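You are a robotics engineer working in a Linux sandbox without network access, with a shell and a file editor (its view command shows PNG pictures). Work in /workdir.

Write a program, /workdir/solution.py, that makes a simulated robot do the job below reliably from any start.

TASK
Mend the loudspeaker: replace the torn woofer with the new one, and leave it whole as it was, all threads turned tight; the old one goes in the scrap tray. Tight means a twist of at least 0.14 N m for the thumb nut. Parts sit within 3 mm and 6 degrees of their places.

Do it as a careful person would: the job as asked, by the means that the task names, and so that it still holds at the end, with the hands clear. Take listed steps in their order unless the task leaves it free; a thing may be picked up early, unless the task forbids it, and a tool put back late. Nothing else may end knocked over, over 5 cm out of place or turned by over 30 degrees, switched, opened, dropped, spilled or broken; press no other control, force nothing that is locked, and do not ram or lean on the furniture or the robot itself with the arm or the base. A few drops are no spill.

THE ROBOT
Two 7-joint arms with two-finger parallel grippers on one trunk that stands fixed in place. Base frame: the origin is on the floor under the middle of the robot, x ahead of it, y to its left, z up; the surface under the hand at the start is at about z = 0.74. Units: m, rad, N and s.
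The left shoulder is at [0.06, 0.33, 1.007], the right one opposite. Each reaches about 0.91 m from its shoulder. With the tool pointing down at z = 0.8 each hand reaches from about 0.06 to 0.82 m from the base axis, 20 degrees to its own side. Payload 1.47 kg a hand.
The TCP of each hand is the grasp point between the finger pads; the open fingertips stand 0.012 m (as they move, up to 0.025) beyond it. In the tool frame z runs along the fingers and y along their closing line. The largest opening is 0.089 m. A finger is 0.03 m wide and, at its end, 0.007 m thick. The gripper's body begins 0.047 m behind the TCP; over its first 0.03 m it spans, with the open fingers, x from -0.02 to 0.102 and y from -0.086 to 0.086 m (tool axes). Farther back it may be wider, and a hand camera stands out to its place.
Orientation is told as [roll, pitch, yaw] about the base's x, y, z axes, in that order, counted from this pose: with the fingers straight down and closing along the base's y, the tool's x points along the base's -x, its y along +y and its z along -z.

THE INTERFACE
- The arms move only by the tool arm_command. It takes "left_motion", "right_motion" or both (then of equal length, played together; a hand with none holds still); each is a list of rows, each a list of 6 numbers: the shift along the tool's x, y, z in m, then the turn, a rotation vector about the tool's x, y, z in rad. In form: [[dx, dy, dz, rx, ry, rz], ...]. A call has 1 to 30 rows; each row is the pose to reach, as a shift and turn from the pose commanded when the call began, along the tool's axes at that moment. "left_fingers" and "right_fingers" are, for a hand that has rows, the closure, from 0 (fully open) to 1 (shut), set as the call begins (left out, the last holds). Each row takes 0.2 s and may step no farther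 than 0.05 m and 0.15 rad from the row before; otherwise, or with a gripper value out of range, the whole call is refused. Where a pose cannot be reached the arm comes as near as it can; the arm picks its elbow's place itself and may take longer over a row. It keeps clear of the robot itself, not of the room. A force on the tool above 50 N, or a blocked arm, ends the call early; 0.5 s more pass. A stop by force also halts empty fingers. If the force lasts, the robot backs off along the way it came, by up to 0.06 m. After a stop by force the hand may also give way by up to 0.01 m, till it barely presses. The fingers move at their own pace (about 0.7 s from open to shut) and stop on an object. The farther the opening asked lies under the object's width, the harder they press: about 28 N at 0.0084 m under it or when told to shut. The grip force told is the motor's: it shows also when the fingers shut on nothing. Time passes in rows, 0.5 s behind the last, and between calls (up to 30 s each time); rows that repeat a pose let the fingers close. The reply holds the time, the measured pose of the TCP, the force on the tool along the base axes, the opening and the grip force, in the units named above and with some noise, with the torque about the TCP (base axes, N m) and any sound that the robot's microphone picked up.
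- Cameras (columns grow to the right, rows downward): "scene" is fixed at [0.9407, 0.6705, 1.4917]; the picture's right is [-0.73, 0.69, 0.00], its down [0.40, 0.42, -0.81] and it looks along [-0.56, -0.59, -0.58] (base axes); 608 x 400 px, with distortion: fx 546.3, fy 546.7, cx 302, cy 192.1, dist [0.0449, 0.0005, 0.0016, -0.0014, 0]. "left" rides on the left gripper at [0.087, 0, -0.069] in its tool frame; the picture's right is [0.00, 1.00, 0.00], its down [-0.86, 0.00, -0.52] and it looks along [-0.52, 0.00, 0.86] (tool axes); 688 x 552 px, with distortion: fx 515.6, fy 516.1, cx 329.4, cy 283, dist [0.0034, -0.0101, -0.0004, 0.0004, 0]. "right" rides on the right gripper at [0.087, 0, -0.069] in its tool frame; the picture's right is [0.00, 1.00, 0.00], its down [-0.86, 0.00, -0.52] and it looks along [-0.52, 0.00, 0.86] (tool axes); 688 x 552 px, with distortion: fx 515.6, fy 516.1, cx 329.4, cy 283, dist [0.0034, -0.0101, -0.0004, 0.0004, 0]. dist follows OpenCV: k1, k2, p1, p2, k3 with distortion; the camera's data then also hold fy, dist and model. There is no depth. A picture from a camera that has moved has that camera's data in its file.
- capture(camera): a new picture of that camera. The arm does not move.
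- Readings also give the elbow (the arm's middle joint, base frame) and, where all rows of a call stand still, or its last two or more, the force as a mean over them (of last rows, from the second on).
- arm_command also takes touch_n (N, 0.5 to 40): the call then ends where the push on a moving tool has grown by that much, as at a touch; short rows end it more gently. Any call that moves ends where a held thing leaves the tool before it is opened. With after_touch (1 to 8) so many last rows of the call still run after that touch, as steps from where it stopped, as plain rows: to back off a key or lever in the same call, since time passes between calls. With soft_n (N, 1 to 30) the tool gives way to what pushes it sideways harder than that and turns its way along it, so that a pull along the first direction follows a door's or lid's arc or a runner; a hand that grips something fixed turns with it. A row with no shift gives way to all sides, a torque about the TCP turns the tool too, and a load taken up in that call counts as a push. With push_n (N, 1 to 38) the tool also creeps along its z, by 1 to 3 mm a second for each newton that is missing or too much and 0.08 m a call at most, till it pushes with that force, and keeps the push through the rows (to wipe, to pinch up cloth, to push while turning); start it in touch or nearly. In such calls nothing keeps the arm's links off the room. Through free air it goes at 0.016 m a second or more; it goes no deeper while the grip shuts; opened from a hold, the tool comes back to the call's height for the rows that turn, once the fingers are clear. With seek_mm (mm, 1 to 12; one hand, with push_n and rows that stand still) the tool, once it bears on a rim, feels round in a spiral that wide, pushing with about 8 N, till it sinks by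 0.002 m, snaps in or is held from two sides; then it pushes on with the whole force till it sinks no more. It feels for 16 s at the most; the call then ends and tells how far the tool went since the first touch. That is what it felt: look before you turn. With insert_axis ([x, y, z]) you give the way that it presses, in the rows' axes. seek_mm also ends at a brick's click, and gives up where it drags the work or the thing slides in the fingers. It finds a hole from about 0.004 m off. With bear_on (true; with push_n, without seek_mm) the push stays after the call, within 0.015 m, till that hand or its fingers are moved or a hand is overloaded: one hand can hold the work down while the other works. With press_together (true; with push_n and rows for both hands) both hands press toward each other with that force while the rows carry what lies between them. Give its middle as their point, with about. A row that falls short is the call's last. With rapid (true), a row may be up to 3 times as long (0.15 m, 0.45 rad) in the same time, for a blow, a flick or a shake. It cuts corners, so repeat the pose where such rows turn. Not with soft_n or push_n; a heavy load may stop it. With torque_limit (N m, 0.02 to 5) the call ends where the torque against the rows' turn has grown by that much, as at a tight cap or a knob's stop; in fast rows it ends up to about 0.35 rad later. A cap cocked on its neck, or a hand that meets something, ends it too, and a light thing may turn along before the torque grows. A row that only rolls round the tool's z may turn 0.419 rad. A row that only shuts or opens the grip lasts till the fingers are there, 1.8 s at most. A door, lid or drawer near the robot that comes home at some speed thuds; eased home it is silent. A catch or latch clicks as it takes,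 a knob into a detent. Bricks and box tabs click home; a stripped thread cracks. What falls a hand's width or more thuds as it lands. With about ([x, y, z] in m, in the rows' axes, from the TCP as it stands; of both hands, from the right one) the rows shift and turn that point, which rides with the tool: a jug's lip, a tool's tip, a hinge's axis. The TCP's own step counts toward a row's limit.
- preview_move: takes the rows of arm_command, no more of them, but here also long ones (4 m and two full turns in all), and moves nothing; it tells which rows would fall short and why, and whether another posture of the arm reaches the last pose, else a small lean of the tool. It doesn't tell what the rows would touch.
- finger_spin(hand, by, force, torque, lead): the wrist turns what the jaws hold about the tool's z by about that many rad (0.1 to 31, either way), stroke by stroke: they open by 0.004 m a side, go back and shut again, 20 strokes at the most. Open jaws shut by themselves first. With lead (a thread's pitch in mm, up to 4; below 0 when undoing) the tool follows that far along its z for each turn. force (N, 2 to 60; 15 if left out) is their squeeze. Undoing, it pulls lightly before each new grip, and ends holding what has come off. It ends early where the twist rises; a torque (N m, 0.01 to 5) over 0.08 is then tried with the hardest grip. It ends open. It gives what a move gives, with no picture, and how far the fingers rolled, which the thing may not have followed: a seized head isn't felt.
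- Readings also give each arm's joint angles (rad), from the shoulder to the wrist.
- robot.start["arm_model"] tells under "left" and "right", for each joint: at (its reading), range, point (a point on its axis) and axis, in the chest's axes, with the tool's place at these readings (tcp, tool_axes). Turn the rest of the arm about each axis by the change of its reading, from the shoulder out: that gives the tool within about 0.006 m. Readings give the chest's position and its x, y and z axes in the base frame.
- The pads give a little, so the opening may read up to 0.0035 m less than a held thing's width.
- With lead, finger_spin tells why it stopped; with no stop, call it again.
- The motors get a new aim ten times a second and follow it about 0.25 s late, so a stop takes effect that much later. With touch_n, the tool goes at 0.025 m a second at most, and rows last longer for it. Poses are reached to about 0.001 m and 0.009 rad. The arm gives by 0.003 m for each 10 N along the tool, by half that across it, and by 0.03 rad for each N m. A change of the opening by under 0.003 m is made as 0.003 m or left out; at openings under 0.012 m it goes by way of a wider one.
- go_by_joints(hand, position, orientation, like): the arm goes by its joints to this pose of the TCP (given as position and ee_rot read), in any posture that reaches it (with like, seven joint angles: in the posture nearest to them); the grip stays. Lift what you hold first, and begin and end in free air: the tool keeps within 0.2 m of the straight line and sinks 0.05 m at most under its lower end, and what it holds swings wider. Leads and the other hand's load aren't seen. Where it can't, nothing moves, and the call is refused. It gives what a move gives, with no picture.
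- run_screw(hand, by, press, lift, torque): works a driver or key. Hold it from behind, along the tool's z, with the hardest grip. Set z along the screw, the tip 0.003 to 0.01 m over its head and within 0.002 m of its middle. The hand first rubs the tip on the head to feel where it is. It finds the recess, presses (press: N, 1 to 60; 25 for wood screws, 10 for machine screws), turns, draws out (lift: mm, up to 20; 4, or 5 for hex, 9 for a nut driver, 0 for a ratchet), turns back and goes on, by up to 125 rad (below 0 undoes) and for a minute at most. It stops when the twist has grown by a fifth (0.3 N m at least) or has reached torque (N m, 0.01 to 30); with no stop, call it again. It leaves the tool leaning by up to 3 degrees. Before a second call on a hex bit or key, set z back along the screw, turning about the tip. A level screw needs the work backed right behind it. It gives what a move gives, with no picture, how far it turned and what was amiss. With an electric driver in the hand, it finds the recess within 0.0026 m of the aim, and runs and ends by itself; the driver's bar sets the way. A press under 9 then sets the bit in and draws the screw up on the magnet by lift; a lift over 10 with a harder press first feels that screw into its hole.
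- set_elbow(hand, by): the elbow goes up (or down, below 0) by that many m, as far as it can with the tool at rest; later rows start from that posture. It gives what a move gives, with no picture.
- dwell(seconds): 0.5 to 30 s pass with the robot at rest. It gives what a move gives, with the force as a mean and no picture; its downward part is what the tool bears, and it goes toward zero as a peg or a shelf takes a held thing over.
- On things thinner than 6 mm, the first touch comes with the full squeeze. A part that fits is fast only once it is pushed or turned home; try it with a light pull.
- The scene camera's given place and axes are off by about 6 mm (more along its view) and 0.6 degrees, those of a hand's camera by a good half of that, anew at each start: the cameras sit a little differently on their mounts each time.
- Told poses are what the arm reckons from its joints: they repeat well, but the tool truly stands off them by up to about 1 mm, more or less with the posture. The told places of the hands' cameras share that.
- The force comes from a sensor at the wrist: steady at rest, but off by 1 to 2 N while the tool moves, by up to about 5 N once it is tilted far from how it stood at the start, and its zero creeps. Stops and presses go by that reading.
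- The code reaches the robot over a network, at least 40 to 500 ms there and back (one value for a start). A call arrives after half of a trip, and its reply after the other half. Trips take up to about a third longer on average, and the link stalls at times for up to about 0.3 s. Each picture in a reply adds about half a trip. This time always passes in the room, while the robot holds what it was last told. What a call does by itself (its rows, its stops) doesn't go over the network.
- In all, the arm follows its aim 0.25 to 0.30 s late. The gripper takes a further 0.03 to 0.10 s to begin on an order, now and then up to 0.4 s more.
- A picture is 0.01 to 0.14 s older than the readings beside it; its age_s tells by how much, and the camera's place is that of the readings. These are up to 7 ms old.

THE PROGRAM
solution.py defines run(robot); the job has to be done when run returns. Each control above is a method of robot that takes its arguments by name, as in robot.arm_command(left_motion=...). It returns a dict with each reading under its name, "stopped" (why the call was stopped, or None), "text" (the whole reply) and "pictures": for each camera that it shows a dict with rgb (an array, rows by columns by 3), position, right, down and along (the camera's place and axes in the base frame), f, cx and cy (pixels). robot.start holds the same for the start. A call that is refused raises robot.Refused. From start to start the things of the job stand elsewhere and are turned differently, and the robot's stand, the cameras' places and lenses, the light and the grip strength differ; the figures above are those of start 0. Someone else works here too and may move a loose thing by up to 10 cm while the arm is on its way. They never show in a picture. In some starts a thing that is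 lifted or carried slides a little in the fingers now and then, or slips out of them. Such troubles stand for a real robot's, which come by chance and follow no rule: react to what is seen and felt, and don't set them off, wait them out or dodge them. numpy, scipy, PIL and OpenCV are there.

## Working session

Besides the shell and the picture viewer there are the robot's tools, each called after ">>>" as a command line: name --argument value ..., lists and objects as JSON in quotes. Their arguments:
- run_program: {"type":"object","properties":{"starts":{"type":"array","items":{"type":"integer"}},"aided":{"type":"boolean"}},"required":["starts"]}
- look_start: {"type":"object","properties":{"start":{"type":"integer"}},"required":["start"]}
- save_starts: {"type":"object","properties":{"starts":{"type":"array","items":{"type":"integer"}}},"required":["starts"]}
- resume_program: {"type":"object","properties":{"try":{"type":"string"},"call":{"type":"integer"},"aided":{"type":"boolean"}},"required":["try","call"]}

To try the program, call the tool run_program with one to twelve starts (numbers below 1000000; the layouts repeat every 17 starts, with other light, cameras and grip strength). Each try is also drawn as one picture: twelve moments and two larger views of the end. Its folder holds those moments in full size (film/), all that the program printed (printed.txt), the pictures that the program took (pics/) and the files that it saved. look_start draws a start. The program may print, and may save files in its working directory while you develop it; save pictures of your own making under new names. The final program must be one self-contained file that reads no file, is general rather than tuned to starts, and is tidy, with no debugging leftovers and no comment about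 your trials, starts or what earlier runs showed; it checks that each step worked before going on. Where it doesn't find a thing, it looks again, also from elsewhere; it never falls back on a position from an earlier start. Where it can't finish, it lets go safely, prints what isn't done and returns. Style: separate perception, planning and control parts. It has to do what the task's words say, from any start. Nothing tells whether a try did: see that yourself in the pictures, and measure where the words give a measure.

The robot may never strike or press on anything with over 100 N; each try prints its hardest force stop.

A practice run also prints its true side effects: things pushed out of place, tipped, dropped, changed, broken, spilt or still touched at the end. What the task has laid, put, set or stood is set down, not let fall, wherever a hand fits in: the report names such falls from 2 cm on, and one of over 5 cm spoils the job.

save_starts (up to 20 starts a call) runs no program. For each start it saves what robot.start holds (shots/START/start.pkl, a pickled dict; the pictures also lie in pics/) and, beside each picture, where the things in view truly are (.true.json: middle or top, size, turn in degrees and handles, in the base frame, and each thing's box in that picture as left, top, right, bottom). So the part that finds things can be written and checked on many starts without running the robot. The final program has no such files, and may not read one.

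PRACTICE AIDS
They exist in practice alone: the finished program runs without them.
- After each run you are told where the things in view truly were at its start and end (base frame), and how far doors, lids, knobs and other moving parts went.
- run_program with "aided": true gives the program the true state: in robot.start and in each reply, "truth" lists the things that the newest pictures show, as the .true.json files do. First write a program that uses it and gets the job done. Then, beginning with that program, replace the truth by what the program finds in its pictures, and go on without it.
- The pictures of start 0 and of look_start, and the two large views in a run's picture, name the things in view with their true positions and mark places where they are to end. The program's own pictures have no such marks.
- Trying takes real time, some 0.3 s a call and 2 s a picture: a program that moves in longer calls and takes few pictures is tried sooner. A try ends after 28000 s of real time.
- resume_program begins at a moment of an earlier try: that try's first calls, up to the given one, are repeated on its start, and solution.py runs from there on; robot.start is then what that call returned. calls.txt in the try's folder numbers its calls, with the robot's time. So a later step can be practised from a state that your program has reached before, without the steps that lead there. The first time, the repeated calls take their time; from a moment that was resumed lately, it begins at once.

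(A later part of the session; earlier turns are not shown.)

View /workdir/tmp/scenes0.png

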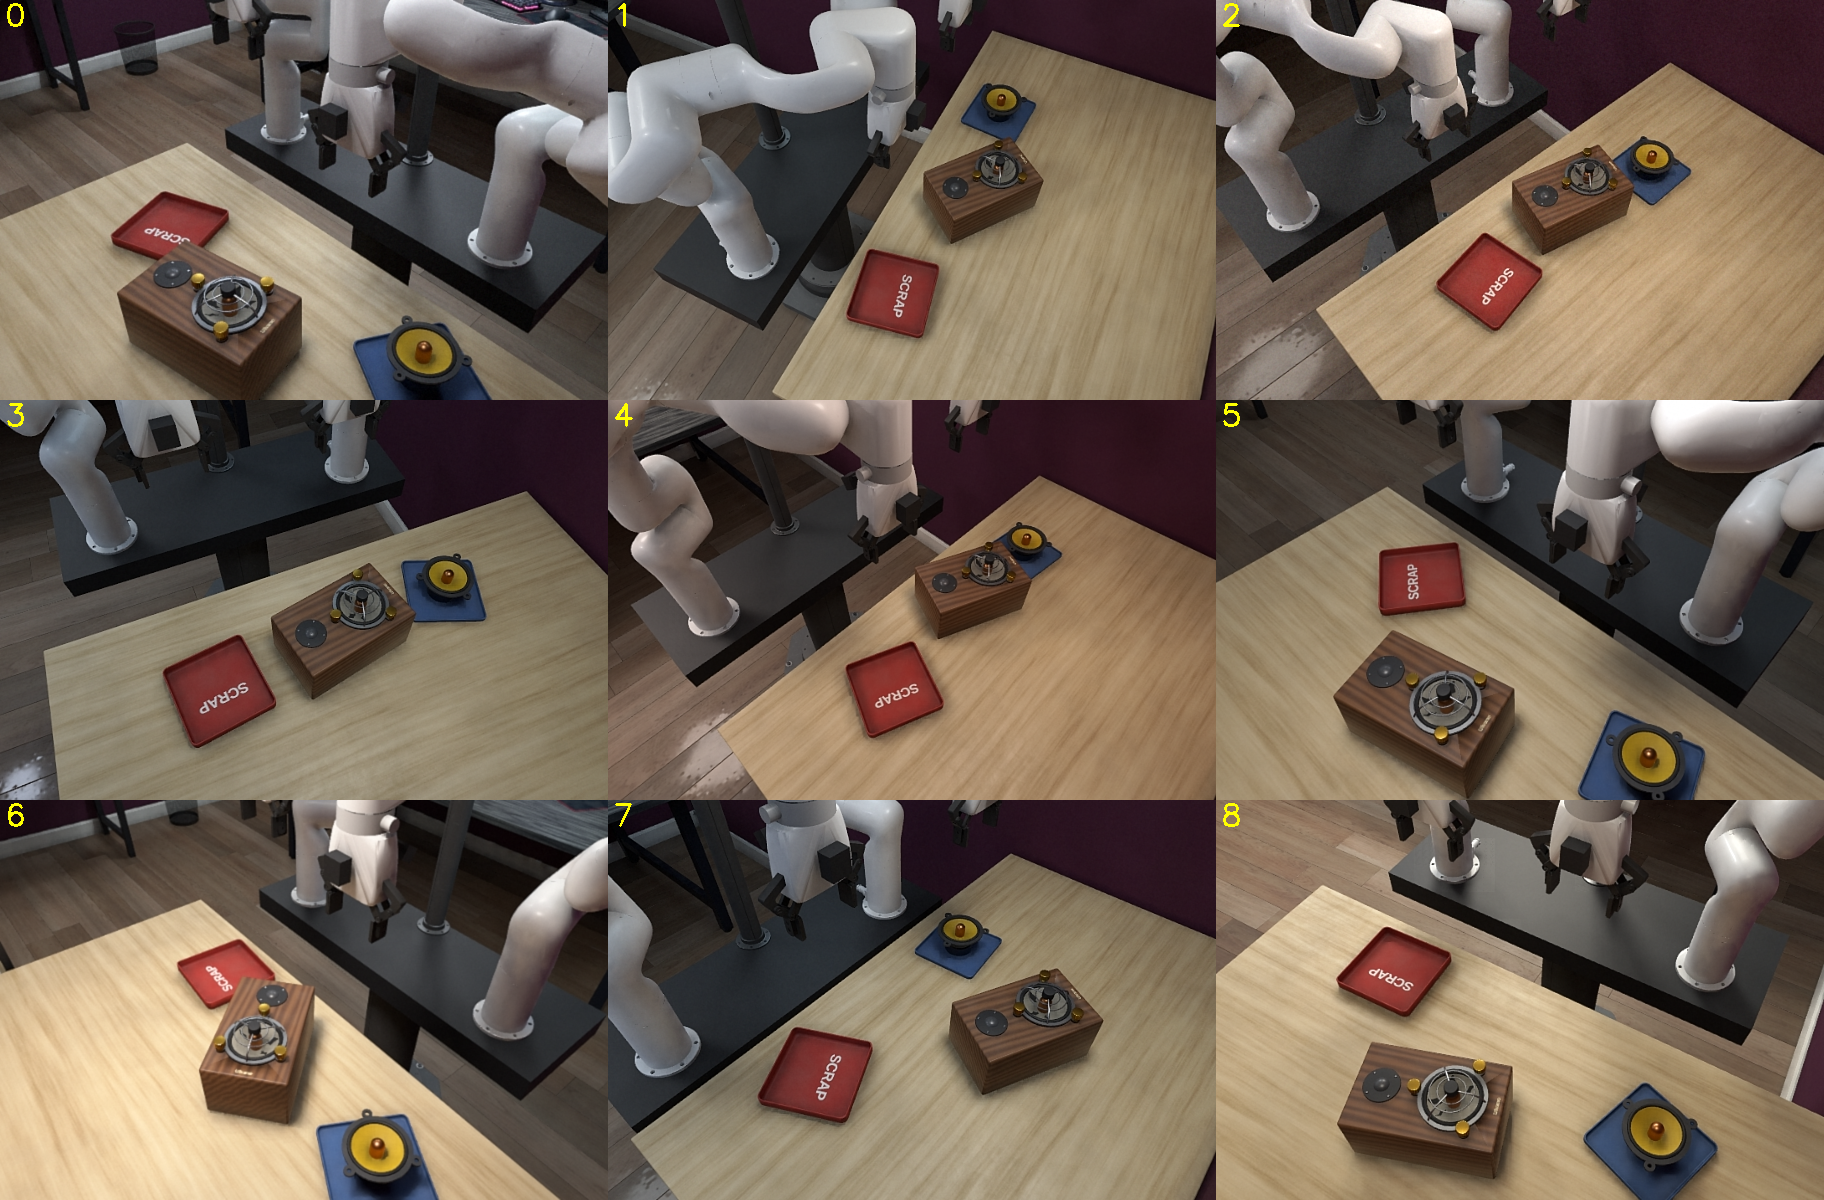

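View /workdir/tmp/scenes1.png

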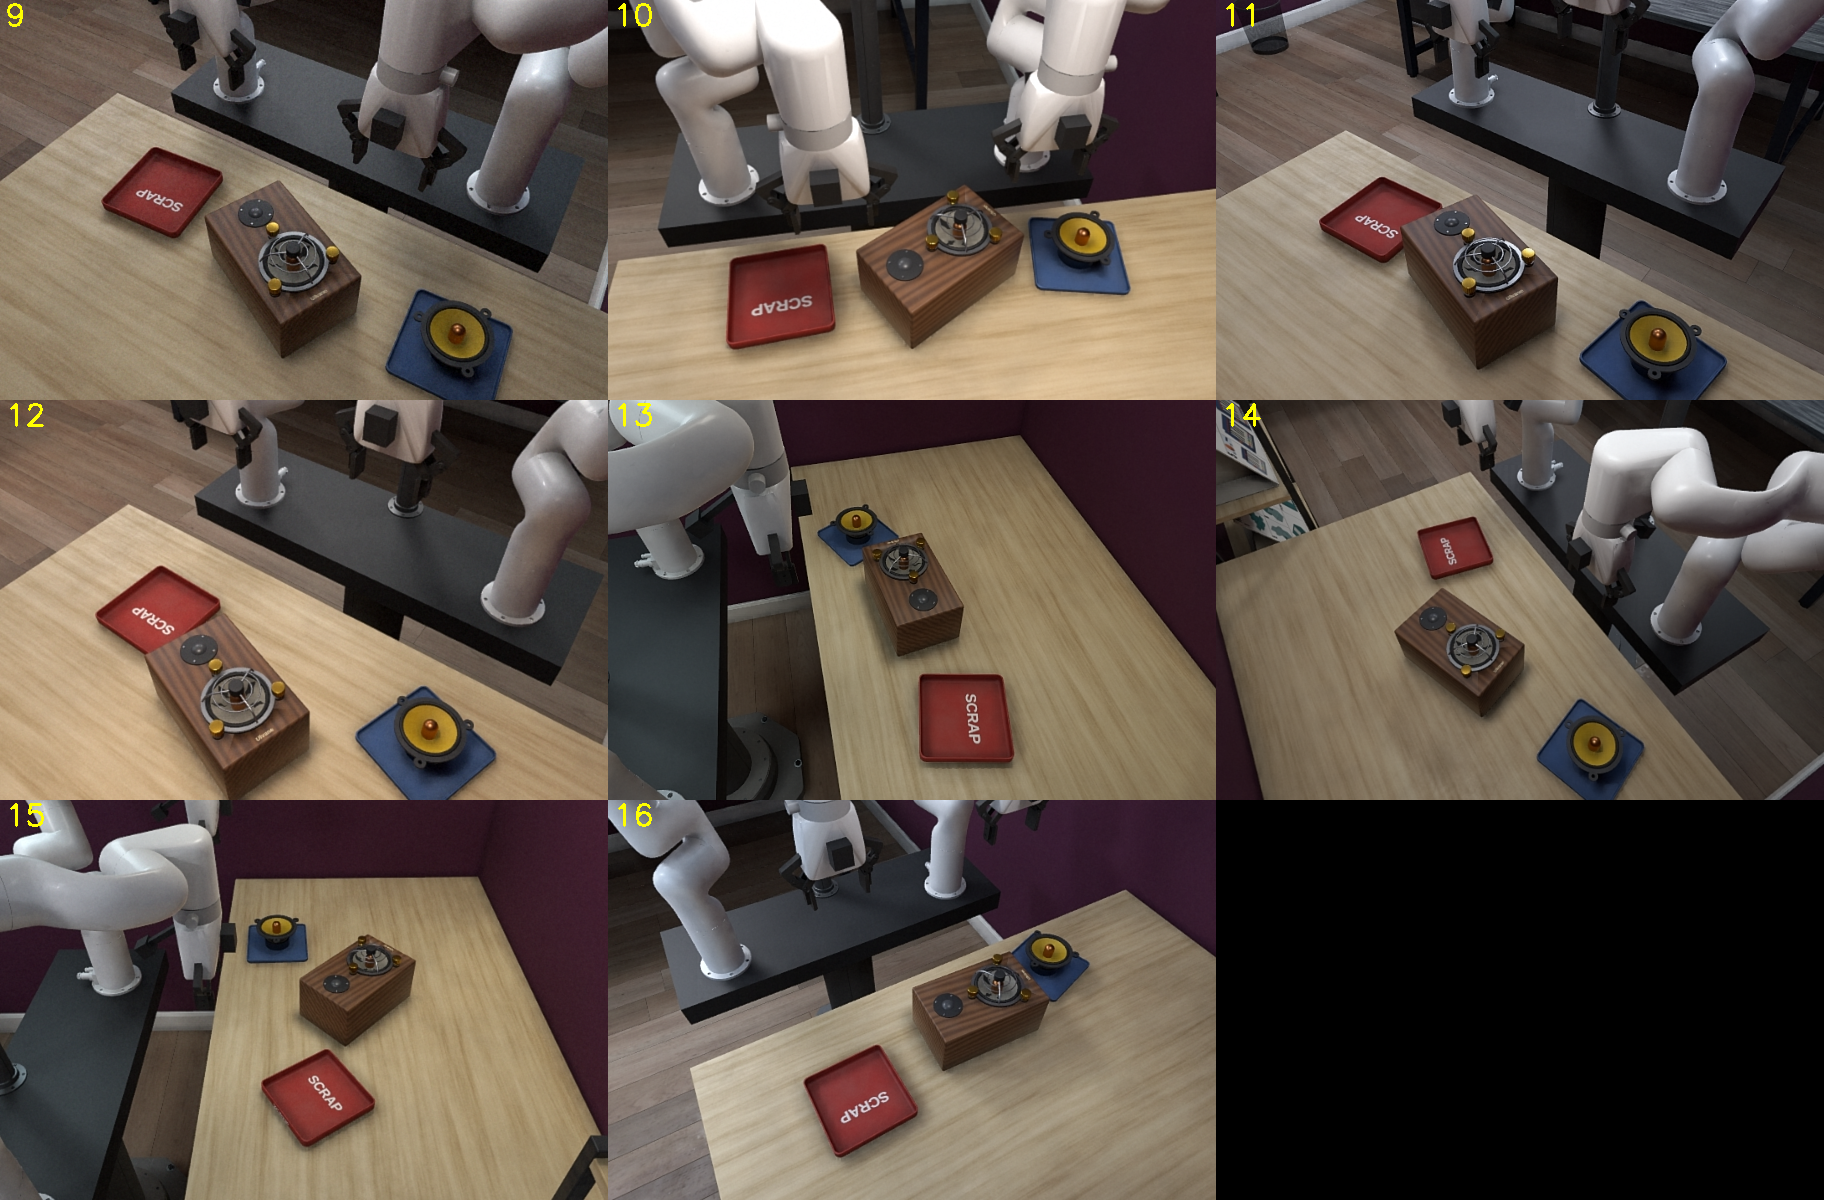

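```bash
cd /workdir; python3 -c "
import pickle, json, numpy as np
for s in range(17):
    d=pickle.load(open(f'shots/{s}/start.pkl','rb'))
    T={}
    for c in ['scene','left','right']:
        for t in json.load(open(f'shots/{s}/pics/000_{c}.true.json'))['things']:
            T[(t['name'],tuple(t.get('centre',t.get('top'))))]=t
    print('---',s,d['left_position'],d['left_ee_rot'],d['right_position'],d['right_ee_rot'],d['chest position'],d['pictures']['scene']['position'])
    for k,t in T.items():
        if 'top' in t: continue
        print('   ',k,t['size'],t['yaw'],t.get('foot_top_z'))
"
```

```text
--- 0 [0.4323, 0.2377, 1.0534] [0.0, 0.0, 0.002] [0.3844, -0.0762, 1.1487] [-0.002, 0.0, 0.0] [-0.0002, -0.0001, 1.007] [0.9407 0.6705 1.4917]
    ('speaker cabinet', (0.627, 0.128, 0.807)) [0.25, 0.155, 0.135] -78.0 [0.74, 0.875]
    ('new woofer', (0.425, 0.396, 0.781)) [0.128, 0.126, 0.075] -119.0 [0.744, 0.819]
    ('wire guard', (0.62, 0.162, 0.884)) [0.128, 0.126, 0.037] -78.0 [0.866, 0.903]
    ('thumb nut', (0.632, 0.108, 0.877)) [0.022, 0.022, 0.018] -78.0 [0.868, 0.886]
    ('thumb nut', (0.664, 0.211, 0.877)) [0.022, 0.022, 0.018] -78.0 [0.868, 0.886]
    ('thumb nut', (0.559, 0.188, 0.877)) [0.022, 0.022, 0.018] -78.0 [0.868, 0.886]
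    ('torn woofer', (0.62, 0.162, 0.843)) [0.128, 0.126, 0.075] -78.0 [0.806, 0.881]
    ('blue spares tray', (0.429, 0.402, 0.746)) [0.17, 0.17, 0.012] -119.0 [0.74, 0.752]
    ('scrap tray', (0.516, -0.178, 0.752)) [0.18, 0.18, 0.025] -69.0 [0.74, 0.765]
--- 1 [0.3403, 0.1938, 1.1405] [0.0, -0.004, -0.004] [0.3636, -0.1472, 1.1505] [-0.001, 0.002, -0.002] [0.0, -0.0, 1.007] [ 0.673  -0.6899  1.9481]
    ('speaker cabinet', (0.493, 0.058, 0.807)) [0.25, 0.155, 0.135] -127.0 [0.74, 0.875]
    ('new woofer', (0.429, 0.358, 0.781)) [0.128, 0.126, 0.075] -93.0 [0.744, 0.819]
    ('wire guard', (0.514, 0.086, 0.884)) [0.128, 0.126, 0.037] -127.0 [0.866, 0.903]
    ('thumb nut', (0.481, 0.042, 0.877)) [0.022, 0.022, 0.018] -127.0 [0.868, 0.886]
    ('thumb nut', (0.581, 0.084, 0.877)) [0.022, 0.022, 0.018] -127.0 [0.868, 0.886]
    ('thumb nut', (0.494, 0.149, 0.877)) [0.022, 0.022, 0.018] -127.0 [0.868, 0.886]
    ('torn woofer', (0.514, 0.086, 0.843)) [0.128, 0.126, 0.075] -127.0 [0.806, 0.881]
    ('scrap tray', (0.413, -0.266, 0.752)) [0.18, 0.18, 0.025] -78.0 [0.74, 0.765]
    ('blue spares tray', (0.43, 0.366, 0.746)) [0.17, 0.17, 0.012] -93.0 [0.74, 0.752]
--- 2 [0.3455, 0.3081, 1.1476] [0.0, 0.001, 0.002] [0.3862, -0.0648, 1.0758] [0.0, 0.0, 0.002] [0.0001, 0.0, 1.0069] [ 1.0214 -0.4488  1.8788]
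    ('speaker cabinet', (0.527, 0.183, 0.807)) [0.25, 0.155, 0.135] -103.0 [0.74, 0.875]
    ('new woofer', (0.572, 0.431, 0.781)) [0.128, 0.126, 0.075] -90.0 [0.744, 0.819]
    ('wire guard', (0.535, 0.217, 0.884)) [0.128, 0.126, 0.037] -103.0 [0.866, 0.903]
    ('thumb nut', (0.522, 0.163, 0.877)) [0.022, 0.022, 0.018] -103.0 [0.868, 0.886]
    ('thumb nut', (0.596, 0.242, 0.877)) [0.022, 0.022, 0.018] -103.0 [0.868, 0.886]
    ('thumb nut', (0.491, 0.267, 0.877)) [0.022, 0.022, 0.018] -103.0 [0.868, 0.886]
    ('torn woofer', (0.535, 0.217, 0.843)) [0.128, 0.126, 0.075] -103.0 [0.806, 0.881]
    ('scrap tray', (0.542, -0.094, 0.752)) [0.18, 0.18, 0.025] -79.0 [0.74, 0.765]
--- 3 [0.3588, 0.1563, 1.1193] [0.0, 0.0, 0.0] [0.3621, -0.1497, 1.1493] [-0.002, 0.0, -0.002] [-0.0, -0.0, 1.0071] [ 0.9736 -0.1823  1.6652]
    ('speaker cabinet', (0.561, 0.077, 0.807)) [0.25, 0.155, 0.135] -79.0 [0.74, 0.875]
    ('new woofer', (0.525, 0.349, 0.781)) [0.128, 0.126, 0.075] -111.0 [0.744, 0.819]
    ('wire guard', (0.555, 0.111, 0.884)) [0.128, 0.126, 0.037] -79.0 [0.866, 0.903]
    ('thumb nut', (0.565, 0.057, 0.877)) [0.022, 0.022, 0.018] -79.0 [0.868, 0.886]
    ('thumb nut', (0.601, 0.159, 0.877)) [0.022, 0.022, 0.018] -79.0 [0.868, 0.886]
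    ('thumb nut', (0.494, 0.139, 0.877)) [0.022, 0.022, 0.018] -79.0 [0.868, 0.886]
    ('torn woofer', (0.555, 0.111, 0.843)) [0.128, 0.126, 0.075] -79.0 [0.806, 0.881]
--- 4 [0.3482, 0.3042, 1.1075] [0.002, 0.002, -0.002] [0.4599, -0.0531, 1.1043] [0.0, 0.0, 0.0] [-0.0001, -0.0002, 1.0071] [ 0.8407 -0.3947  1.6082]
    ('speaker cabinet', (0.506, 0.171, 0.807)) [0.25, 0.155, 0.135] -113.0 [0.74, 0.875]
    ('new woofer', (0.507, 0.42, 0.781)) [0.128, 0.126, 0.075] -96.0 [0.744, 0.819]
    ('wire guard', (0.52, 0.203, 0.884)) [0.128, 0.126, 0.037] -113.0 [0.866, 0.903]
    ('thumb nut', (0.498, 0.152, 0.877)) [0.022, 0.022, 0.018] -113.0 [0.868, 0.886]
    ('thumb nut', (0.585, 0.217, 0.877)) [0.022, 0.022, 0.018] -113.0 [0.868, 0.886]
    ('thumb nut', (0.485, 0.259, 0.877)) [0.022, 0.022, 0.018] -113.0 [0.868, 0.886]
    ('torn woofer', (0.52, 0.203, 0.843)) [0.128, 0.126, 0.075] -113.0 [0.806, 0.881]
    ('scrap tray', (0.541, -0.144, 0.752)) [0.18, 0.18, 0.025] -113.0 [0.74, 0.765]
    ('blue spares tray', (0.508, 0.427, 0.746)) [0.17, 0.17, 0.012] -96.0 [0.74, 0.752]
--- 5 [0.4028, 0.2287, 1.0884] [-0.004, -0.002, 0.005] [0.3705, -0.1265, 1.1458] [0.0, 0.0, 0.001] [-0.0001, 0.0001, 1.0069] [0.848  0.5099 1.629 ]
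    ('speaker cabinet', (0.61, 0.088, 0.807)) [0.25, 0.155, 0.135] -76.0 [0.74, 0.875]
    ('new woofer', (0.428, 0.401, 0.781)) [0.128, 0.126, 0.075] -74.0 [0.744, 0.819]
    ('wire guard', (0.601, 0.122, 0.884)) [0.128, 0.126, 0.037] -76.0 [0.866, 0.903]
    ('thumb nut', (0.614, 0.068, 0.877)) [0.022, 0.022, 0.018] -76.0 [0.868, 0.886]
    ('thumb nut', (0.645, 0.172, 0.877)) [0.022, 0.022, 0.018] -76.0 [0.868, 0.886]
    ('thumb nut', (0.54, 0.147, 0.877)) [0.022, 0.022, 0.018] -76.0 [0.868, 0.886]
    ('torn woofer', (0.601, 0.122, 0.843)) [0.128, 0.126, 0.075] -76.0 [0.806, 0.881]
    ('blue spares tray', (0.426, 0.408, 0.746)) [0.17, 0.17, 0.012] -74.0 [0.74, 0.752]
    ('scrap tray', (0.392, -0.197, 0.752)) [0.18, 0.18, 0.025] -128.0 [0.74, 0.765]
--- 6 [0.4179, 0.1984, 1.0908] [0.0, 0.0, 0.002] [0.3793, -0.0962, 1.1366] [0.0, 0.0, 0.0] [0.0002, 0.0, 1.007] [0.8687 0.6378 1.5223]
    ('speaker cabinet', (0.545, 0.107, 0.807)) [0.25, 0.155, 0.135] -140.0 [0.74, 0.875]
    ('new woofer', (0.523, 0.391, 0.781)) [0.128, 0.126, 0.075] -119.0 [0.744, 0.819]
    ('wire guard', (0.572, 0.129, 0.884)) [0.128, 0.126, 0.037] -140.0 [0.866, 0.903]
    ('thumb nut', (0.529, 0.094, 0.877)) [0.022, 0.022, 0.018] -140.0 [0.868, 0.886]
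    ('thumb nut', (0.636, 0.112, 0.877)) [0.022, 0.022, 0.018] -140.0 [0.868, 0.886]
    ('thumb nut', (0.567, 0.196, 0.877)) [0.022, 0.022, 0.018] -140.0 [0.868, 0.886]
    ('torn woofer', (0.572, 0.129, 0.843)) [0.128, 0.126, 0.075] -140.0 [0.806, 0.881]
    ('scrap tray', (0.458, -0.178, 0.752)) [0.18, 0.18, 0.025] -94.0 [0.74, 0.765]
    ('blue spares tray', (0.526, 0.397, 0.746)) [0.17, 0.17, 0.012] -119.0 [0.74, 0.752]
--- 7 [0.3568, 0.2937, 1.0993] [0.002, 0.0, -0.002] [0.3764, -0.1073, 1.1475] [0.001, 0.0, 0.0] [-0.0, 0.0, 1.0071] [ 0.8099 -0.4211  1.5645]
    ('speaker cabinet', (0.605, 0.163, 0.807)) [0.25, 0.155, 0.135] -116.0 [0.74, 0.875]
    ('new woofer', (0.325, 0.321, 0.781)) [0.128, 0.126, 0.075] -83.0 [0.744, 0.819]
    ('wire guard', (0.62, 0.194, 0.884)) [0.128, 0.126, 0.037] -116.0 [0.866, 0.903]
    ('thumb nut', (0.596, 0.145, 0.877)) [0.022, 0.022, 0.018] -116.0 [0.868, 0.886]
    ('thumb nut', (0.686, 0.205, 0.877)) [0.022, 0.022, 0.018] -116.0 [0.868, 0.886]
    ('thumb nut', (0.588, 0.253, 0.877)) [0.022, 0.022, 0.018] -116.0 [0.868, 0.886]
    ('torn woofer', (0.62, 0.194, 0.843)) [0.128, 0.126, 0.075] -116.0 [0.806, 0.881]
    ('blue spares tray', (0.324, 0.328, 0.746)) [0.17, 0.17, 0.012] -83.0 [0.74, 0.752]
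    ('scrap tray', (0.341, -0.163, 0.752)) [0.18, 0.18, 0.025] -63.0 [0.74, 0.765]
--- 8 [0.3649, 0.1415, 1.1206] [0.0, 0.0, 0.0] [0.3704, -0.1257, 1.1125] [0.0, 0.002, 0.0] [-0.0, 0.0, 1.0071] [0.9137 0.3479 1.6659]
    ('speaker cabinet', (0.65, 0.033, 0.807)) [0.25, 0.155, 0.135] -71.0 [0.74, 0.875]
    ('new woofer', (0.489, 0.369, 0.781)) [0.128, 0.126, 0.075] -109.0 [0.744, 0.819]
    ('wire guard', (0.639, 0.066, 0.884)) [0.128, 0.126, 0.037] -71.0 [0.866, 0.903]
    ('thumb nut', (0.657, 0.014, 0.877)) [0.022, 0.022, 0.018] -71.0 [0.868, 0.886]
    ('thumb nut', (0.677, 0.12, 0.877)) [0.022, 0.022, 0.018] -71.0 [0.868, 0.886]
    ('thumb nut', (0.575, 0.084, 0.877)) [0.022, 0.022, 0.018] -71.0 [0.868, 0.886]
    ('torn woofer', (0.639, 0.066, 0.843)) [0.128, 0.126, 0.075] -71.0 [0.806, 0.881]
    ('scrap tray', (0.412, -0.243, 0.752)) [0.18, 0.18, 0.025] -87.0 [0.74, 0.765]
--- 9 [0.4123, 0.2104, 1.0717] [0.0, 0.0, 0.002] [0.3705, -0.1255, 1.0706] [0.0, 0.0, 0.002] [0.0001, 0.0, 1.007] [0.9158 0.3798 1.6113]
    ('speaker cabinet', (0.479, 0.065, 0.807)) [0.25, 0.155, 0.135] -115.0 [0.74, 0.875]
    ('new woofer', (0.441, 0.366, 0.781)) [0.128, 0.126, 0.075] -85.0 [0.744, 0.819]
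    ('wire guard', (0.493, 0.097, 0.884)) [0.128, 0.126, 0.037] -115.0 [0.866, 0.903]
    ('thumb nut', (0.47, 0.047, 0.877)) [0.022, 0.022, 0.018] -115.0 [0.868, 0.886]
    ('thumb nut', (0.559, 0.109, 0.877)) [0.022, 0.022, 0.018] -115.0 [0.868, 0.886]
    ('thumb nut', (0.461, 0.154, 0.877)) [0.022, 0.022, 0.018] -115.0 [0.868, 0.886]
    ('torn woofer', (0.493, 0.097, 0.843)) [0.128, 0.126, 0.075] -115.0 [0.806, 0.881]
    ('scrap tray', (0.425, -0.256, 0.752)) [0.18, 0.18, 0.025] -85.0 [0.74, 0.765]
    ('blue spares tray', (0.44, 0.373, 0.746)) [0.17, 0.17, 0.012] -85.0 [0.74, 0.752]
--- 10 [0.4114, 0.2122, 1.0552] [0.0, 0.0, 0.0] [0.4539, -0.0913, 1.0493] [0.0, 0.0, 0.0] [-0.0, -0.0, 1.0069] [ 0.9194 -0.0558  1.5851]
    ('speaker cabinet', (0.376, 0.075, 0.807)) [0.25, 0.155, 0.135] -60.0 [0.74, 0.875]
    ('new woofer', (0.355, 0.341, 0.781)) [0.128, 0.126, 0.075] -102.0 [0.744, 0.819]
    ('wire guard', (0.359, 0.105, 0.884)) [0.128, 0.126, 0.037] -60.0 [0.866, 0.903]
    ('thumb nut', (0.386, 0.057, 0.877)) [0.022, 0.022, 0.018] -60.0 [0.868, 0.886]
    ('thumb nut', (0.387, 0.165, 0.877)) [0.022, 0.022, 0.018] -60.0 [0.868, 0.886]
    ('thumb nut', (0.293, 0.112, 0.877)) [0.022, 0.022, 0.018] -60.0 [0.868, 0.886]
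    ('torn woofer', (0.359, 0.105, 0.843)) [0.128, 0.126, 0.075] -60.0 [0.806, 0.881]
    ('scrap tray', (0.364, -0.213, 0.752)) [0.18, 0.18, 0.025] -87.0 [0.74, 0.765]
    ('blue spares tray', (0.357, 0.348, 0.746)) [0.17, 0.17, 0.012] -102.0 [0.74, 0.752]
--- 11 [0.343, 0.1903, 1.1523] [0.0, 0.0, 0.002] [0.3893, -0.046, 1.0594] [0.0, 0.0, 0.0] [-0.0001, -0.0, 1.0068] [1.0516 0.5912 1.5102]
    ('speaker cabinet', (0.593, 0.15, 0.807)) [0.25, 0.155, 0.135] -108.0 [0.74, 0.875]
    ('new woofer', (0.522, 0.446, 0.781)) [0.128, 0.126, 0.075] -99.0 [0.744, 0.819]
    ('wire guard', (0.604, 0.184, 0.884)) [0.128, 0.126, 0.037] -108.0 [0.866, 0.903]
    ('thumb nut', (0.587, 0.131, 0.877)) [0.022, 0.022, 0.018] -108.0 [0.868, 0.886]
    ('thumb nut', (0.667, 0.203, 0.877)) [0.022, 0.022, 0.018] -108.0 [0.868, 0.886]
    ('thumb nut', (0.564, 0.237, 0.877)) [0.022, 0.022, 0.018] -108.0 [0.868, 0.886]
    ('torn woofer', (0.604, 0.184, 0.843)) [0.128, 0.126, 0.075] -108.0 [0.806, 0.881]
    ('scrap tray', (0.558, -0.136, 0.752)) [0.18, 0.18, 0.025] -86.0 [0.74, 0.765]
--- 12 [0.3621, 0.1504, 1.1537] [0.0, 0.0, 0.004] [0.3584, -0.1572, 1.087] [0.0, 0.0, 0.003] [0.0002, -0.0, 1.0071] [0.9462 0.4063 1.6016]
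    ('speaker cabinet', (0.605, 0.027, 0.807)) [0.25, 0.155, 0.135] -108.0 [0.74, 0.875]
    ('new woofer', (0.455, 0.317, 0.781)) [0.128, 0.126, 0.075] -109.0 [0.744, 0.819]
    ('wire guard', (0.616, 0.06, 0.884)) [0.128, 0.126, 0.037] -108.0 [0.866, 0.903]
    ('thumb nut', (0.599, 0.008, 0.877)) [0.022, 0.022, 0.018] -108.0 [0.868, 0.886]
    ('thumb nut', (0.679, 0.08, 0.877)) [0.022, 0.022, 0.018] -108.0 [0.868, 0.886]
    ('thumb nut', (0.577, 0.114, 0.877)) [0.022, 0.022, 0.018] -108.0 [0.868, 0.886]
    ('torn woofer', (0.616, 0.06, 0.843)) [0.128, 0.126, 0.075] -108.0 [0.806, 0.881]
    ('scrap tray', (0.5, -0.247, 0.752)) [0.18, 0.18, 0.025] -92.0 [0.74, 0.765]
--- 13 [0.3459, 0.1841, 1.137] [0.0, 0.0, 0.001] [0.373, -0.1196, 1.1307] [0.0, 0.0, 0.0] [-0.0001, 0.0, 1.0069] [ 0.4337 -0.6326  1.6177]
    ('speaker cabinet', (0.613, 0.03, 0.807)) [0.25, 0.155, 0.135] -84.0 [0.74, 0.875]
    ('new woofer', (0.538, 0.304, 0.781)) [0.128, 0.126, 0.075] -64.0 [0.744, 0.819]
    ('wire guard', (0.609, 0.065, 0.884)) [0.128, 0.126, 0.037] -84.0 [0.866, 0.903]
    ('thumb nut', (0.615, 0.01, 0.877)) [0.022, 0.022, 0.018] -84.0 [0.868, 0.886]
    ('thumb nut', (0.658, 0.109, 0.877)) [0.022, 0.022, 0.018] -84.0 [0.868, 0.886]
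    ('thumb nut', (0.551, 0.097, 0.877)) [0.022, 0.022, 0.018] -84.0 [0.868, 0.886]
    ('torn woofer', (0.609, 0.065, 0.843)) [0.128, 0.126, 0.075] -84.0 [0.806, 0.881]
--- 14 [0.3577, 0.2935, 1.0877] [0.0, 0.002, 0.0] [0.3799, -0.0949, 1.1192] [-0.002, 0.0, 0.002] [0.0, 0.0002, 1.0071] [0.7074 0.6083 1.6915]
    ('speaker cabinet', (0.573, 0.146, 0.807)) [0.25, 0.155, 0.135] -69.0 [0.74, 0.875]
    ('new woofer', (0.441, 0.467, 0.781)) [0.128, 0.126, 0.075] -70.0 [0.744, 0.819]
    ('wire guard', (0.561, 0.179, 0.884)) [0.128, 0.126, 0.037] -69.0 [0.866, 0.903]
    ('thumb nut', (0.58, 0.127, 0.877)) [0.022, 0.022, 0.018] -69.0 [0.868, 0.886]
    ('thumb nut', (0.598, 0.234, 0.877)) [0.022, 0.022, 0.018] -69.0 [0.868, 0.886]
    ('thumb nut', (0.496, 0.196, 0.877)) [0.022, 0.022, 0.018] -69.0 [0.868, 0.886]
    ('torn woofer', (0.561, 0.179, 0.843)) [0.128, 0.126, 0.075] -69.0 [0.806, 0.881]
    ('scrap tray', (0.43, -0.188, 0.752)) [0.18, 0.18, 0.025] -101.0 [0.74, 0.765]
    ('blue spares tray', (0.438, 0.474, 0.746)) [0.17, 0.17, 0.012] -70.0 [0.74, 0.752]
--- 15 [0.3558, 0.2957, 1.1366] [-0.002, -0.002, 0.0] [0.3864, -0.061, 1.0694] [0.0, 0.002, 0.001] [0.0, 0.0, 1.0069] [ 0.5485 -0.7872  1.7043]
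    ('speaker cabinet', (0.684, 0.224, 0.807)) [0.25, 0.155, 0.135] -136.0 [0.74, 0.875]
    ('new woofer', (0.48, 0.474, 0.781)) [0.128, 0.126, 0.075] -88.0 [0.744, 0.819]
    ('wire guard', (0.709, 0.248, 0.884)) [0.128, 0.126, 0.037] -136.0 [0.866, 0.903]
    ('thumb nut', (0.67, 0.21, 0.877)) [0.022, 0.022, 0.018] -136.0 [0.868, 0.886]
    ('thumb nut', (0.774, 0.237, 0.877)) [0.022, 0.022, 0.018] -136.0 [0.868, 0.886]
    ('thumb nut', (0.699, 0.314, 0.877)) [0.022, 0.022, 0.018] -136.0 [0.868, 0.886]
    ('torn woofer', (0.709, 0.248, 0.843)) [0.128, 0.126, 0.075] -136.0 [0.806, 0.881]
    ('scrap tray', (0.579, -0.061, 0.752)) [0.18, 0.18, 0.025] -58.0 [0.74, 0.765]
--- 16 [0.3836, 0.2588, 1.127] [-0.002, 0.0, 0.0] [0.38, -0.0952, 1.1117] [0.0, 0.0, 0.0] [0.0001, -0.0001, 1.0071] [ 0.9817 -0.2656  1.6088]
    ('speaker cabinet', (0.529, 0.131, 0.807)) [0.25, 0.155, 0.135] -92.0 [0.74, 0.875]
    ('new woofer', (0.463, 0.379, 0.781)) [0.128, 0.126, 0.075] -71.0 [0.744, 0.819]
    ('wire guard', (0.531, 0.166, 0.884)) [0.128, 0.126, 0.037] -92.0 [0.866, 0.903]
    ('thumb nut', (0.528, 0.111, 0.877)) [0.022, 0.022, 0.018] -92.0 [0.868, 0.886]
    ('thumb nut', (0.586, 0.202, 0.877)) [0.022, 0.022, 0.018] -92.0 [0.868, 0.886]
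    ('thumb nut', (0.478, 0.207, 0.877)) [0.022, 0.022, 0.018] -92.0 [0.868, 0.886]
    ('torn woofer', (0.531, 0.166, 0.843)) [0.128, 0.126, 0.075] -92.0 [0.806, 0.881]
    ('blue spares tray', (0.461, 0.386, 0.746)) [0.17, 0.17, 0.012] -71.0 [0.74, 0.752]
    ('scrap tray', (0.575, -0.179, 0.752)) [0.18, 0.18, 0.025] -88.0 [0.74, 0.765]
```

```bash
cd /workdir; cat > base.py <<'EOF'
import numpy as np, pickle, time
from scipy.spatial.transform import Rotation as Rot
R0 = np.diag([-1.0, 1.0, -1.0])
def rpy(r, p, y):
    return Rot.from_euler('xyz', [r, p, y]).as_matrix() @ R0
class Arm:
    def __init__(s, robot, side):
        s.robot, s.side = robot, side
        s.take(robot.start); s.sync()
    def take(s, r):
        s.r = r
        s.p = np.array(r[s.side+'_position']); s.R = rpy(*r[s.side+'_ee_rot'])
        s.f = np.array(r[s.side+'_contact_force']); s.m = np.array(r[s.side+'_moment'])
        s.w = r[s.side+'_grip_width']; s.q = r[s.side+'_joint angles']
        return r
    def sync(s):
        s.cp, s.cR = s.p.copy(), s.R.copy()
    def rows(s, p, R, step=0.04, rstep=0.13):
        d = s.cR.T @ (np.array(p) - s.cp); rv = Rot.from_matrix(s.cR.T @ R).as_rotvec()
        n = max(1, int(np.ceil(max(np.linalg.norm(d)/step, np.linalg.norm(rv)/rstep))))
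        return [list(map(float, np.r_[d, rv]*(i+1)/n)) for i in range(n)]
    def move(s, p, R=None, fingers=None, step=0.04, hold=0, show=False, **kw):
        R = s.cR if R is None else R
        rows = s.rows(p, R, step)
        rows += [rows[-1]]*hold
        a = {s.side+'_motion': rows}
        if fingers is not None: a[s.side+'_fingers'] = fingers
        r = s.take(s.robot.arm_command(**a, **kw))
        s.cp, s.cR = np.array(p, float), R
        if r['stopped']:
            s.sync()
        if show or r['stopped']: s.show('move')
        return r
    def show(s, tag):
        r = s.r
        extra = [l for l in r['text'].split('\n') if not l.startswith(('left_','right_','chest','clock','truth'))]
        print(tag, 't', r['clock'], 'p', s.p, r[s.side+'_ee_rot'], 'F', s.f, 'M', s.m, 'w', s.w, r[s.side+'_grip_force'], 'stop', r['stopped'], extra)
    def snap(s, name):
        r = s.robot.capture(camera=s.side)
        pickle.dump(r, open(name+'.pkl','wb'))
        return r
def truth(r, name):
    return [t for t in r['truth'] if t['name']==name and 'centre' in t]
EOF
cat base.py > solution.py; cat >> solution.py <<'EOF'
def run(robot):
    print(robot.start['truth'])
    L = Arm(robot,'left'); Rr = Arm(robot,'right')
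    Rr.move([0.3,-0.35,1.1], rpy(0,0,0), show=True)
    g = np.array(truth(robot.start,'wire guard')[0]['centre'])
    def look(name, tgt, dist, yaw, pitch):
        R = rpy(0,pitch,yaw)
        p = np.array(tgt) - R@(np.array([0.087,0,-0.069]) + dist*np.array([-0.517,0,0.856]))
        r = L.move(p, R, show=True)
        r = L.snap(name)
        print(r['text'], r.keys())
    look('a', g, 0.26, 0, 0.0)
    look('b', g, 0.2, 0, 0.54)
    look('c', g, 0.16, 0, 0.0)
    look('d', g, 0.2, 0.0, -0.5)
    look('e', g, 0.2, -1.2, -0.5)
    look('e2', g, 0.3, 0, 0)
    n = np.array(truth(robot.start,'new woofer')[0]['centre'])
    look('f', n, 0.35, 0, 0.0)
    look('g', n, 0.2, 0, 0.0)
    look('h', n, 0.22, 0, -0.6)
    look('i', n, 0.22, 0, 0.54)
EOF
```

```text
(no output)
```

>>> run_program --starts '[0]' --aided true

```text
start 0: the program ran to its end; ended at 25 s after 21 calls; force stops 0; side effects: none; picture: runs/002_start0/film.png
truly, at the start (base frame, m): speaker cabinet middle [0.627, 0.128, 0.807], turned -78.0 degrees; new woofer middle [0.425, 0.396, 0.781], turned -119.0 degrees; wire guard middle [0.62, 0.162, 0.884], turned -78.0 degrees; thumb nut middle [0.632, 0.108, 0.877], turned -78.0 degrees; thumb nut middle [0.664, 0.211, 0.877], turned -78.0 degrees; thumb nut middle [0.559, 0.188, 0.877], turned -78.0 degrees; torn woofer middle [0.62, 0.162, 0.843], turned -78.0 degrees; scrap tray top [0.516, -0.178, 0.744], turned -69.0 degrees; blue spares tray middle [0.429, 0.402, 0.746], turned -119.0 degrees; scrap tray middle [0.516, -0.178, 0.752], turned -69.0 degrees
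truly, at the end (base frame, m): speaker cabinet middle [0.627, 0.128, 0.807], turned -78.0 degrees; new woofer middle [0.425, 0.396, 0.781], turned -119.0 degrees; wire guard middle [0.62, 0.162, 0.884], turned -78.0 degrees; thumb nut middle [0.632, 0.108, 0.877], turned -78.0 degrees; thumb nut middle [0.664, 0.211, 0.877], turned -78.0 degrees; thumb nut middle [0.559, 0.188, 0.877], turned -78.0 degrees; torn woofer middle [0.62, 0.162, 0.843], turned -78.0 degrees; scrap tray top [0.516, -0.178, 0.744], turned -69.0 degrees; blue spares tray middle [0.429, 0.402, 0.746], turned -119.0 degrees; scrap tray middle [0.516, -0.178, 0.752], turned -69.0 degrees
left joints allow a turn about the tool's z of: [0.524, -5.585]"]
taken dict_keys(['stopped', 'text', 'taken', 'truth', 'pictures'])
move t 8.0 p [0.5959 0.1618 0.9673] [-0.004, -0.211, 0.002] F [-0.1  0.2  0. ] M [-0.02 -0.01 -0.02] w 0.0888 0.1 stop None ["left joints allow a turn about the tool's z of: [0.873, -5.585]"]
taken dict_keys(['stopped', 'text', 'taken', 'truth', 'pictures'])
move t 9.7 p [0.5269 0.1628 0.9663] [-0.005, -0.714, 0.005] F [ 0.3  0.4 -0.1] M [-0.04  0.02 -0.03] w 0.0888 0.1 stop None ["left joints allow a turn about the tool's z of: [1.222, -5.061]"]
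taken dict_keys(['stopped', 'text', 'taken', 'truth', 'pictures'])
move t 12.4 p [0.557  0.2074 0.9728] [0.208, -0.621, -1.033] F [-0.2  0.4  0.1] M [-0.04  0.   -0.03] w 0.0888 0.2 stop None ['left hand out of reach, approached as far as the arm can: row 9 (row 9: joint 7 at its end (1 is at the shoulder); short by 0.01 m and 0.157 rad)', "left joints allow a turn about the tool's z of: [0.0, -6.109]"]
taken dict_keys(['stopped', 'text', 'taken', 'truth', 'pictures'])
move t 15.3 p [0.5088 0.138  1.071 ] [-0.063, -0.204, 0.286] F [ 0.5 -0.1 -0.1] M [ 0.03  0.07 -0.02] w 0.0888 0.0 stop None ["left joints allow a turn about the tool's z of: [1.396, -5.236]"]
taken dict_keys(['stopped', 'text', 'taken', 'truth', 'pictures'])
move t 18.1 p [0.25   0.3019 0.9526] [-0.064, -0.208, 0.285] F [0.3 0.2 0.1] M [-0.01  0.05 -0.02] w 0.0888 0.0 stop None ["left joints allow a turn about the tool's z of: [0.0, -5.76]"]
taken dict_keys(['stopped', 'text', 'taken', 'truth', 'pictures'])
move t 19.8 p [0.3501 0.3237 0.843 ] [-0.061, -0.201, 0.283] F [-0.1 -0.2  0. ] M [ 0.01 -0.02 -0.01] w 0.0888 0.1 stop None ["left joints allow a turn about the tool's z of: [1.047, -6.283]"]
taken dict_keys(['stopped', 'text', 'taken', 'truth', 'pictures'])
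move t 21.4 p [0.327  0.3161 0.8312] [-0.065, -0.419, 0.298] F [ 0.2 -0.1  0. ] M [ 0.02  0.02 -0.01] w 0.0888 0.0 stop None ['left hand out of reach, approached as far as the arm can: row 3 (row 3: joint 4 at its end (1 is at the shoulder); short by 0.018 m and 0.14 rad)', "left joints allow a turn about the tool's z of: [1.047, -4.887]"]
taken dict_keys(['stopped', 'text', 'taken', 'truth', 'pictures'])
move t 24.2 p [0.4537 0.3514 0.8407] [-0.077, 0.716, 0.224] F [-1.1  0.   0.1] M [ 0.01 -0.13  0.02] w 0.0888 0.1 stop None ["left joints allow a turn about the tool's z of: [1.047, -6.109]"]
taken dict_keys(['stopped', 'text', 'taken', 'truth', 'pictures'])
```

```bash
cd /workdir; ls -R runs/002_start0 | head -60; cat runs/002_start0/printed.txt | cut -c1-400 | head -20; cat runs/002_start0/calls.txt | cut -c1-300; ls
```

```text
runs/002_start0:
a.pkl
b.pkl
c.pkl
calls.txt
d.pkl
e.pkl
e2.pkl
f.pkl
film
film.png
g.pkl
h.pkl
i.pkl
pics
printed.txt
solution.py

runs/002_start0/film:
00_0s.png
01_0s.png
02_6s.png
03_6s.png
04_12s.png
05_12s.png
06_18s.png
07_18s.png
08_24s.png
09_24s.png
10_25s.png
11_25s.png

runs/002_start0/pics:
000_left.json
000_left.png
000_right.json
000_right.png
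000_scene.json
000_scene.png
003_left.json
003_left.png
006_left.json
006_left.png
008_left.json
008_left.png
010_left.json
010_left.png
013_left.json
013_left.png
015_left.json
015_left.png
018_left.json
018_left.png
020_left.json
020_left.png
022_left.json
022_left.png
025_left.json
025_left.png
[{'name': 'speaker cabinet', 'centre': [0.627, 0.128, 0.807], 'size': [0.25, 0.155, 0.135], 'yaw': -78.0, 'tilt': 0, 'foot_top_z': [0.74, 0.875]}, {'name': 'new woofer', 'centre': [0.425, 0.396, 0.781], 'size': [0.128, 0.126, 0.075], 'yaw': -119.0, 'tilt': 0, 'foot_top_z': [0.744, 0.819]}, {'name': 'wire guard', 'centre': [0.62, 0.162, 0.884], 'size': [0.128, 0.126, 0.037], 'yaw': -78.0, 'tilt': 0
move t 2.4 p [ 0.2994 -0.3499  1.0991] [0.002, -0.002, 0.0] F [-0.2  0.2  0. ] M [-0.02 -0.02  0.01] w 0.0888 0.0 stop None ["right joints allow a turn about the tool's z of: [6.283, -1.571]"]
move t 4.1 p [0.5727 0.1618 1.0379] [0.002, 0.003, 0.004] F [-0.3  0.  -0.4] M [ 0.01 -0.06 -0.01] w 0.0888 0.1 stop None ["left joints allow a turn about the tool's z of: [0.873, -5.76]"]
taken dict_keys(['stopped', 'text', 'taken', 'truth', 'pictures'])
move t 6.0 p [0.6235 0.1625 1.0015] [-0.002, 0.324, 0.001] F [-0.2 -1.1  0. ] M [ 0.16 -0.02 -0.05] w 0.0888 0.1 stop None ['left hand out of reach, approached as far as the arm can: row 4 (row 4: joint 1 at its end (1 is at the shoulder); short by 0.02 m and 0.105 rad)', "left joints allow a turn about the tool's z of: [0.524, -5.585]"]
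taken dict_keys(['stopped', 'text', 'taken', 'truth', 'pictures'])
move t 8.0 p [0.5959 0.1618 0.9673] [-0.004, -0.211, 0.002] F [-0.1  0.2  0. ] M [-0.02 -0.01 -0.02] w 0.0888 0.1 stop None ["left joints allow a turn about the tool's z of: [0.873, -5.585]"]
taken dict_keys(['stopped', 'text', 'taken', 'truth', 'pictures'])
move t 9.7 p [0.5269 0.1628 0.9663] [-0.005, -0.714, 0.005] F [ 0.3  0.4 -0.1] M [-0.04  0.02 -0.03] w 0.0888 0.1 stop None ["left joints allow a turn about the tool's z of: [1.222, -5.061]"]
taken dict_keys(['stopped', 'text', 'taken', 'truth', 'pictures'])
move t 12.4 p [0.557  0.2074 0.9728] [0.208, -0.621, -1.033] F [-0.2  0.4  0.1] M [-0.04  0.   -0.03] w 0.0888 0.2 stop None ['left hand out of reach, approached as far as the arm can: row 9 (row 9: joint 7 at its end (1 is at the shoulder); short by 0.01 m and 0.157 rad)', "left joints allow a turn about the tool's z of: [0.0, -6.109]"]
taken dict_keys(['stopped', 'text', 'taken', 'truth', 'pictures'])
move t 15.3 p [0.5088 0.138  1.071 ] [-0.063, -0.204, 0.286] F [ 0.5 -0.1 -0.1] M [ 0.03  0.07 -0.02] w 0.0888 0.0 stop None ["left joints allow a turn about the tool's z of: [1.396, -5.236]"]
taken dict_keys(['stopped', 'text', 'taken', 'truth', 'pictures'])
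move t 18.1 p [0.25   0.3019 0.9526] [-0.064, -0.208, 0.285] F [0.3 0.2 0.1] M [-0.01  0.05 -0.02] w 0.0888 0.0 stop None ["left joints allow a turn about the tool's z of: [0.0, -5.76]"]
taken dict_keys(['stopped', 'text', 'taken', 'truth', 'pictures'])
move t 19.8 p [0.3501 0.3237 0.843 ] [-0.061, -0.201, 0.283] F [-0.1 -0.2  0. ] M [ 0.01 -0.02 -0.01] w 0.0888 0.1 stop None ["left joints allow a turn about the tool's z of: [1.047, -6.283]"]
taken dict_keys(['stopped', 'text', 'taken', 'truth', 'pictures'])
move t 21.4 p [0.327  0.3161 0.8312] [-0.065, -0.419, 0.298] F [ 0.2 -0.1  0. ] M [ 0.02  0.02 -0.01] w 0.0888 0.0 stop None ['left hand out of reach, approached as far as the arm can: row 3 (row 3: joint 4 at its end (1 is at the shoulder); short by 0.018 m and 0.14 rad)', "left joints allow a turn about the tool's z of: [1.047, -4.887]"]
taken dict_keys(['stopped', 'text', 'taken', 'truth', 'pictures'])
1 2.4 s arm_command
2 4.1 s arm_command
3 4.2 s capture
4 6.0 s arm_command
5 6.2 s capture
6 8.0 s arm_command
7 8.1 s capture
8 9.7 s arm_command
9 9.8 s capture
10 12.4 s arm_command
11 12.5 s capture
12 15.3 s arm_command
13 15.4 s capture
14 18.1 s arm_command
15 18.2 s capture
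16 19.8 s arm_command
17 19.9 s capture
18 21.4 s arm_command
19 21.5 s capture
20 24.2 s arm_command
21 24.4 s capture
base.py
pics
runs
shots
solution.py
start0
tmp
```

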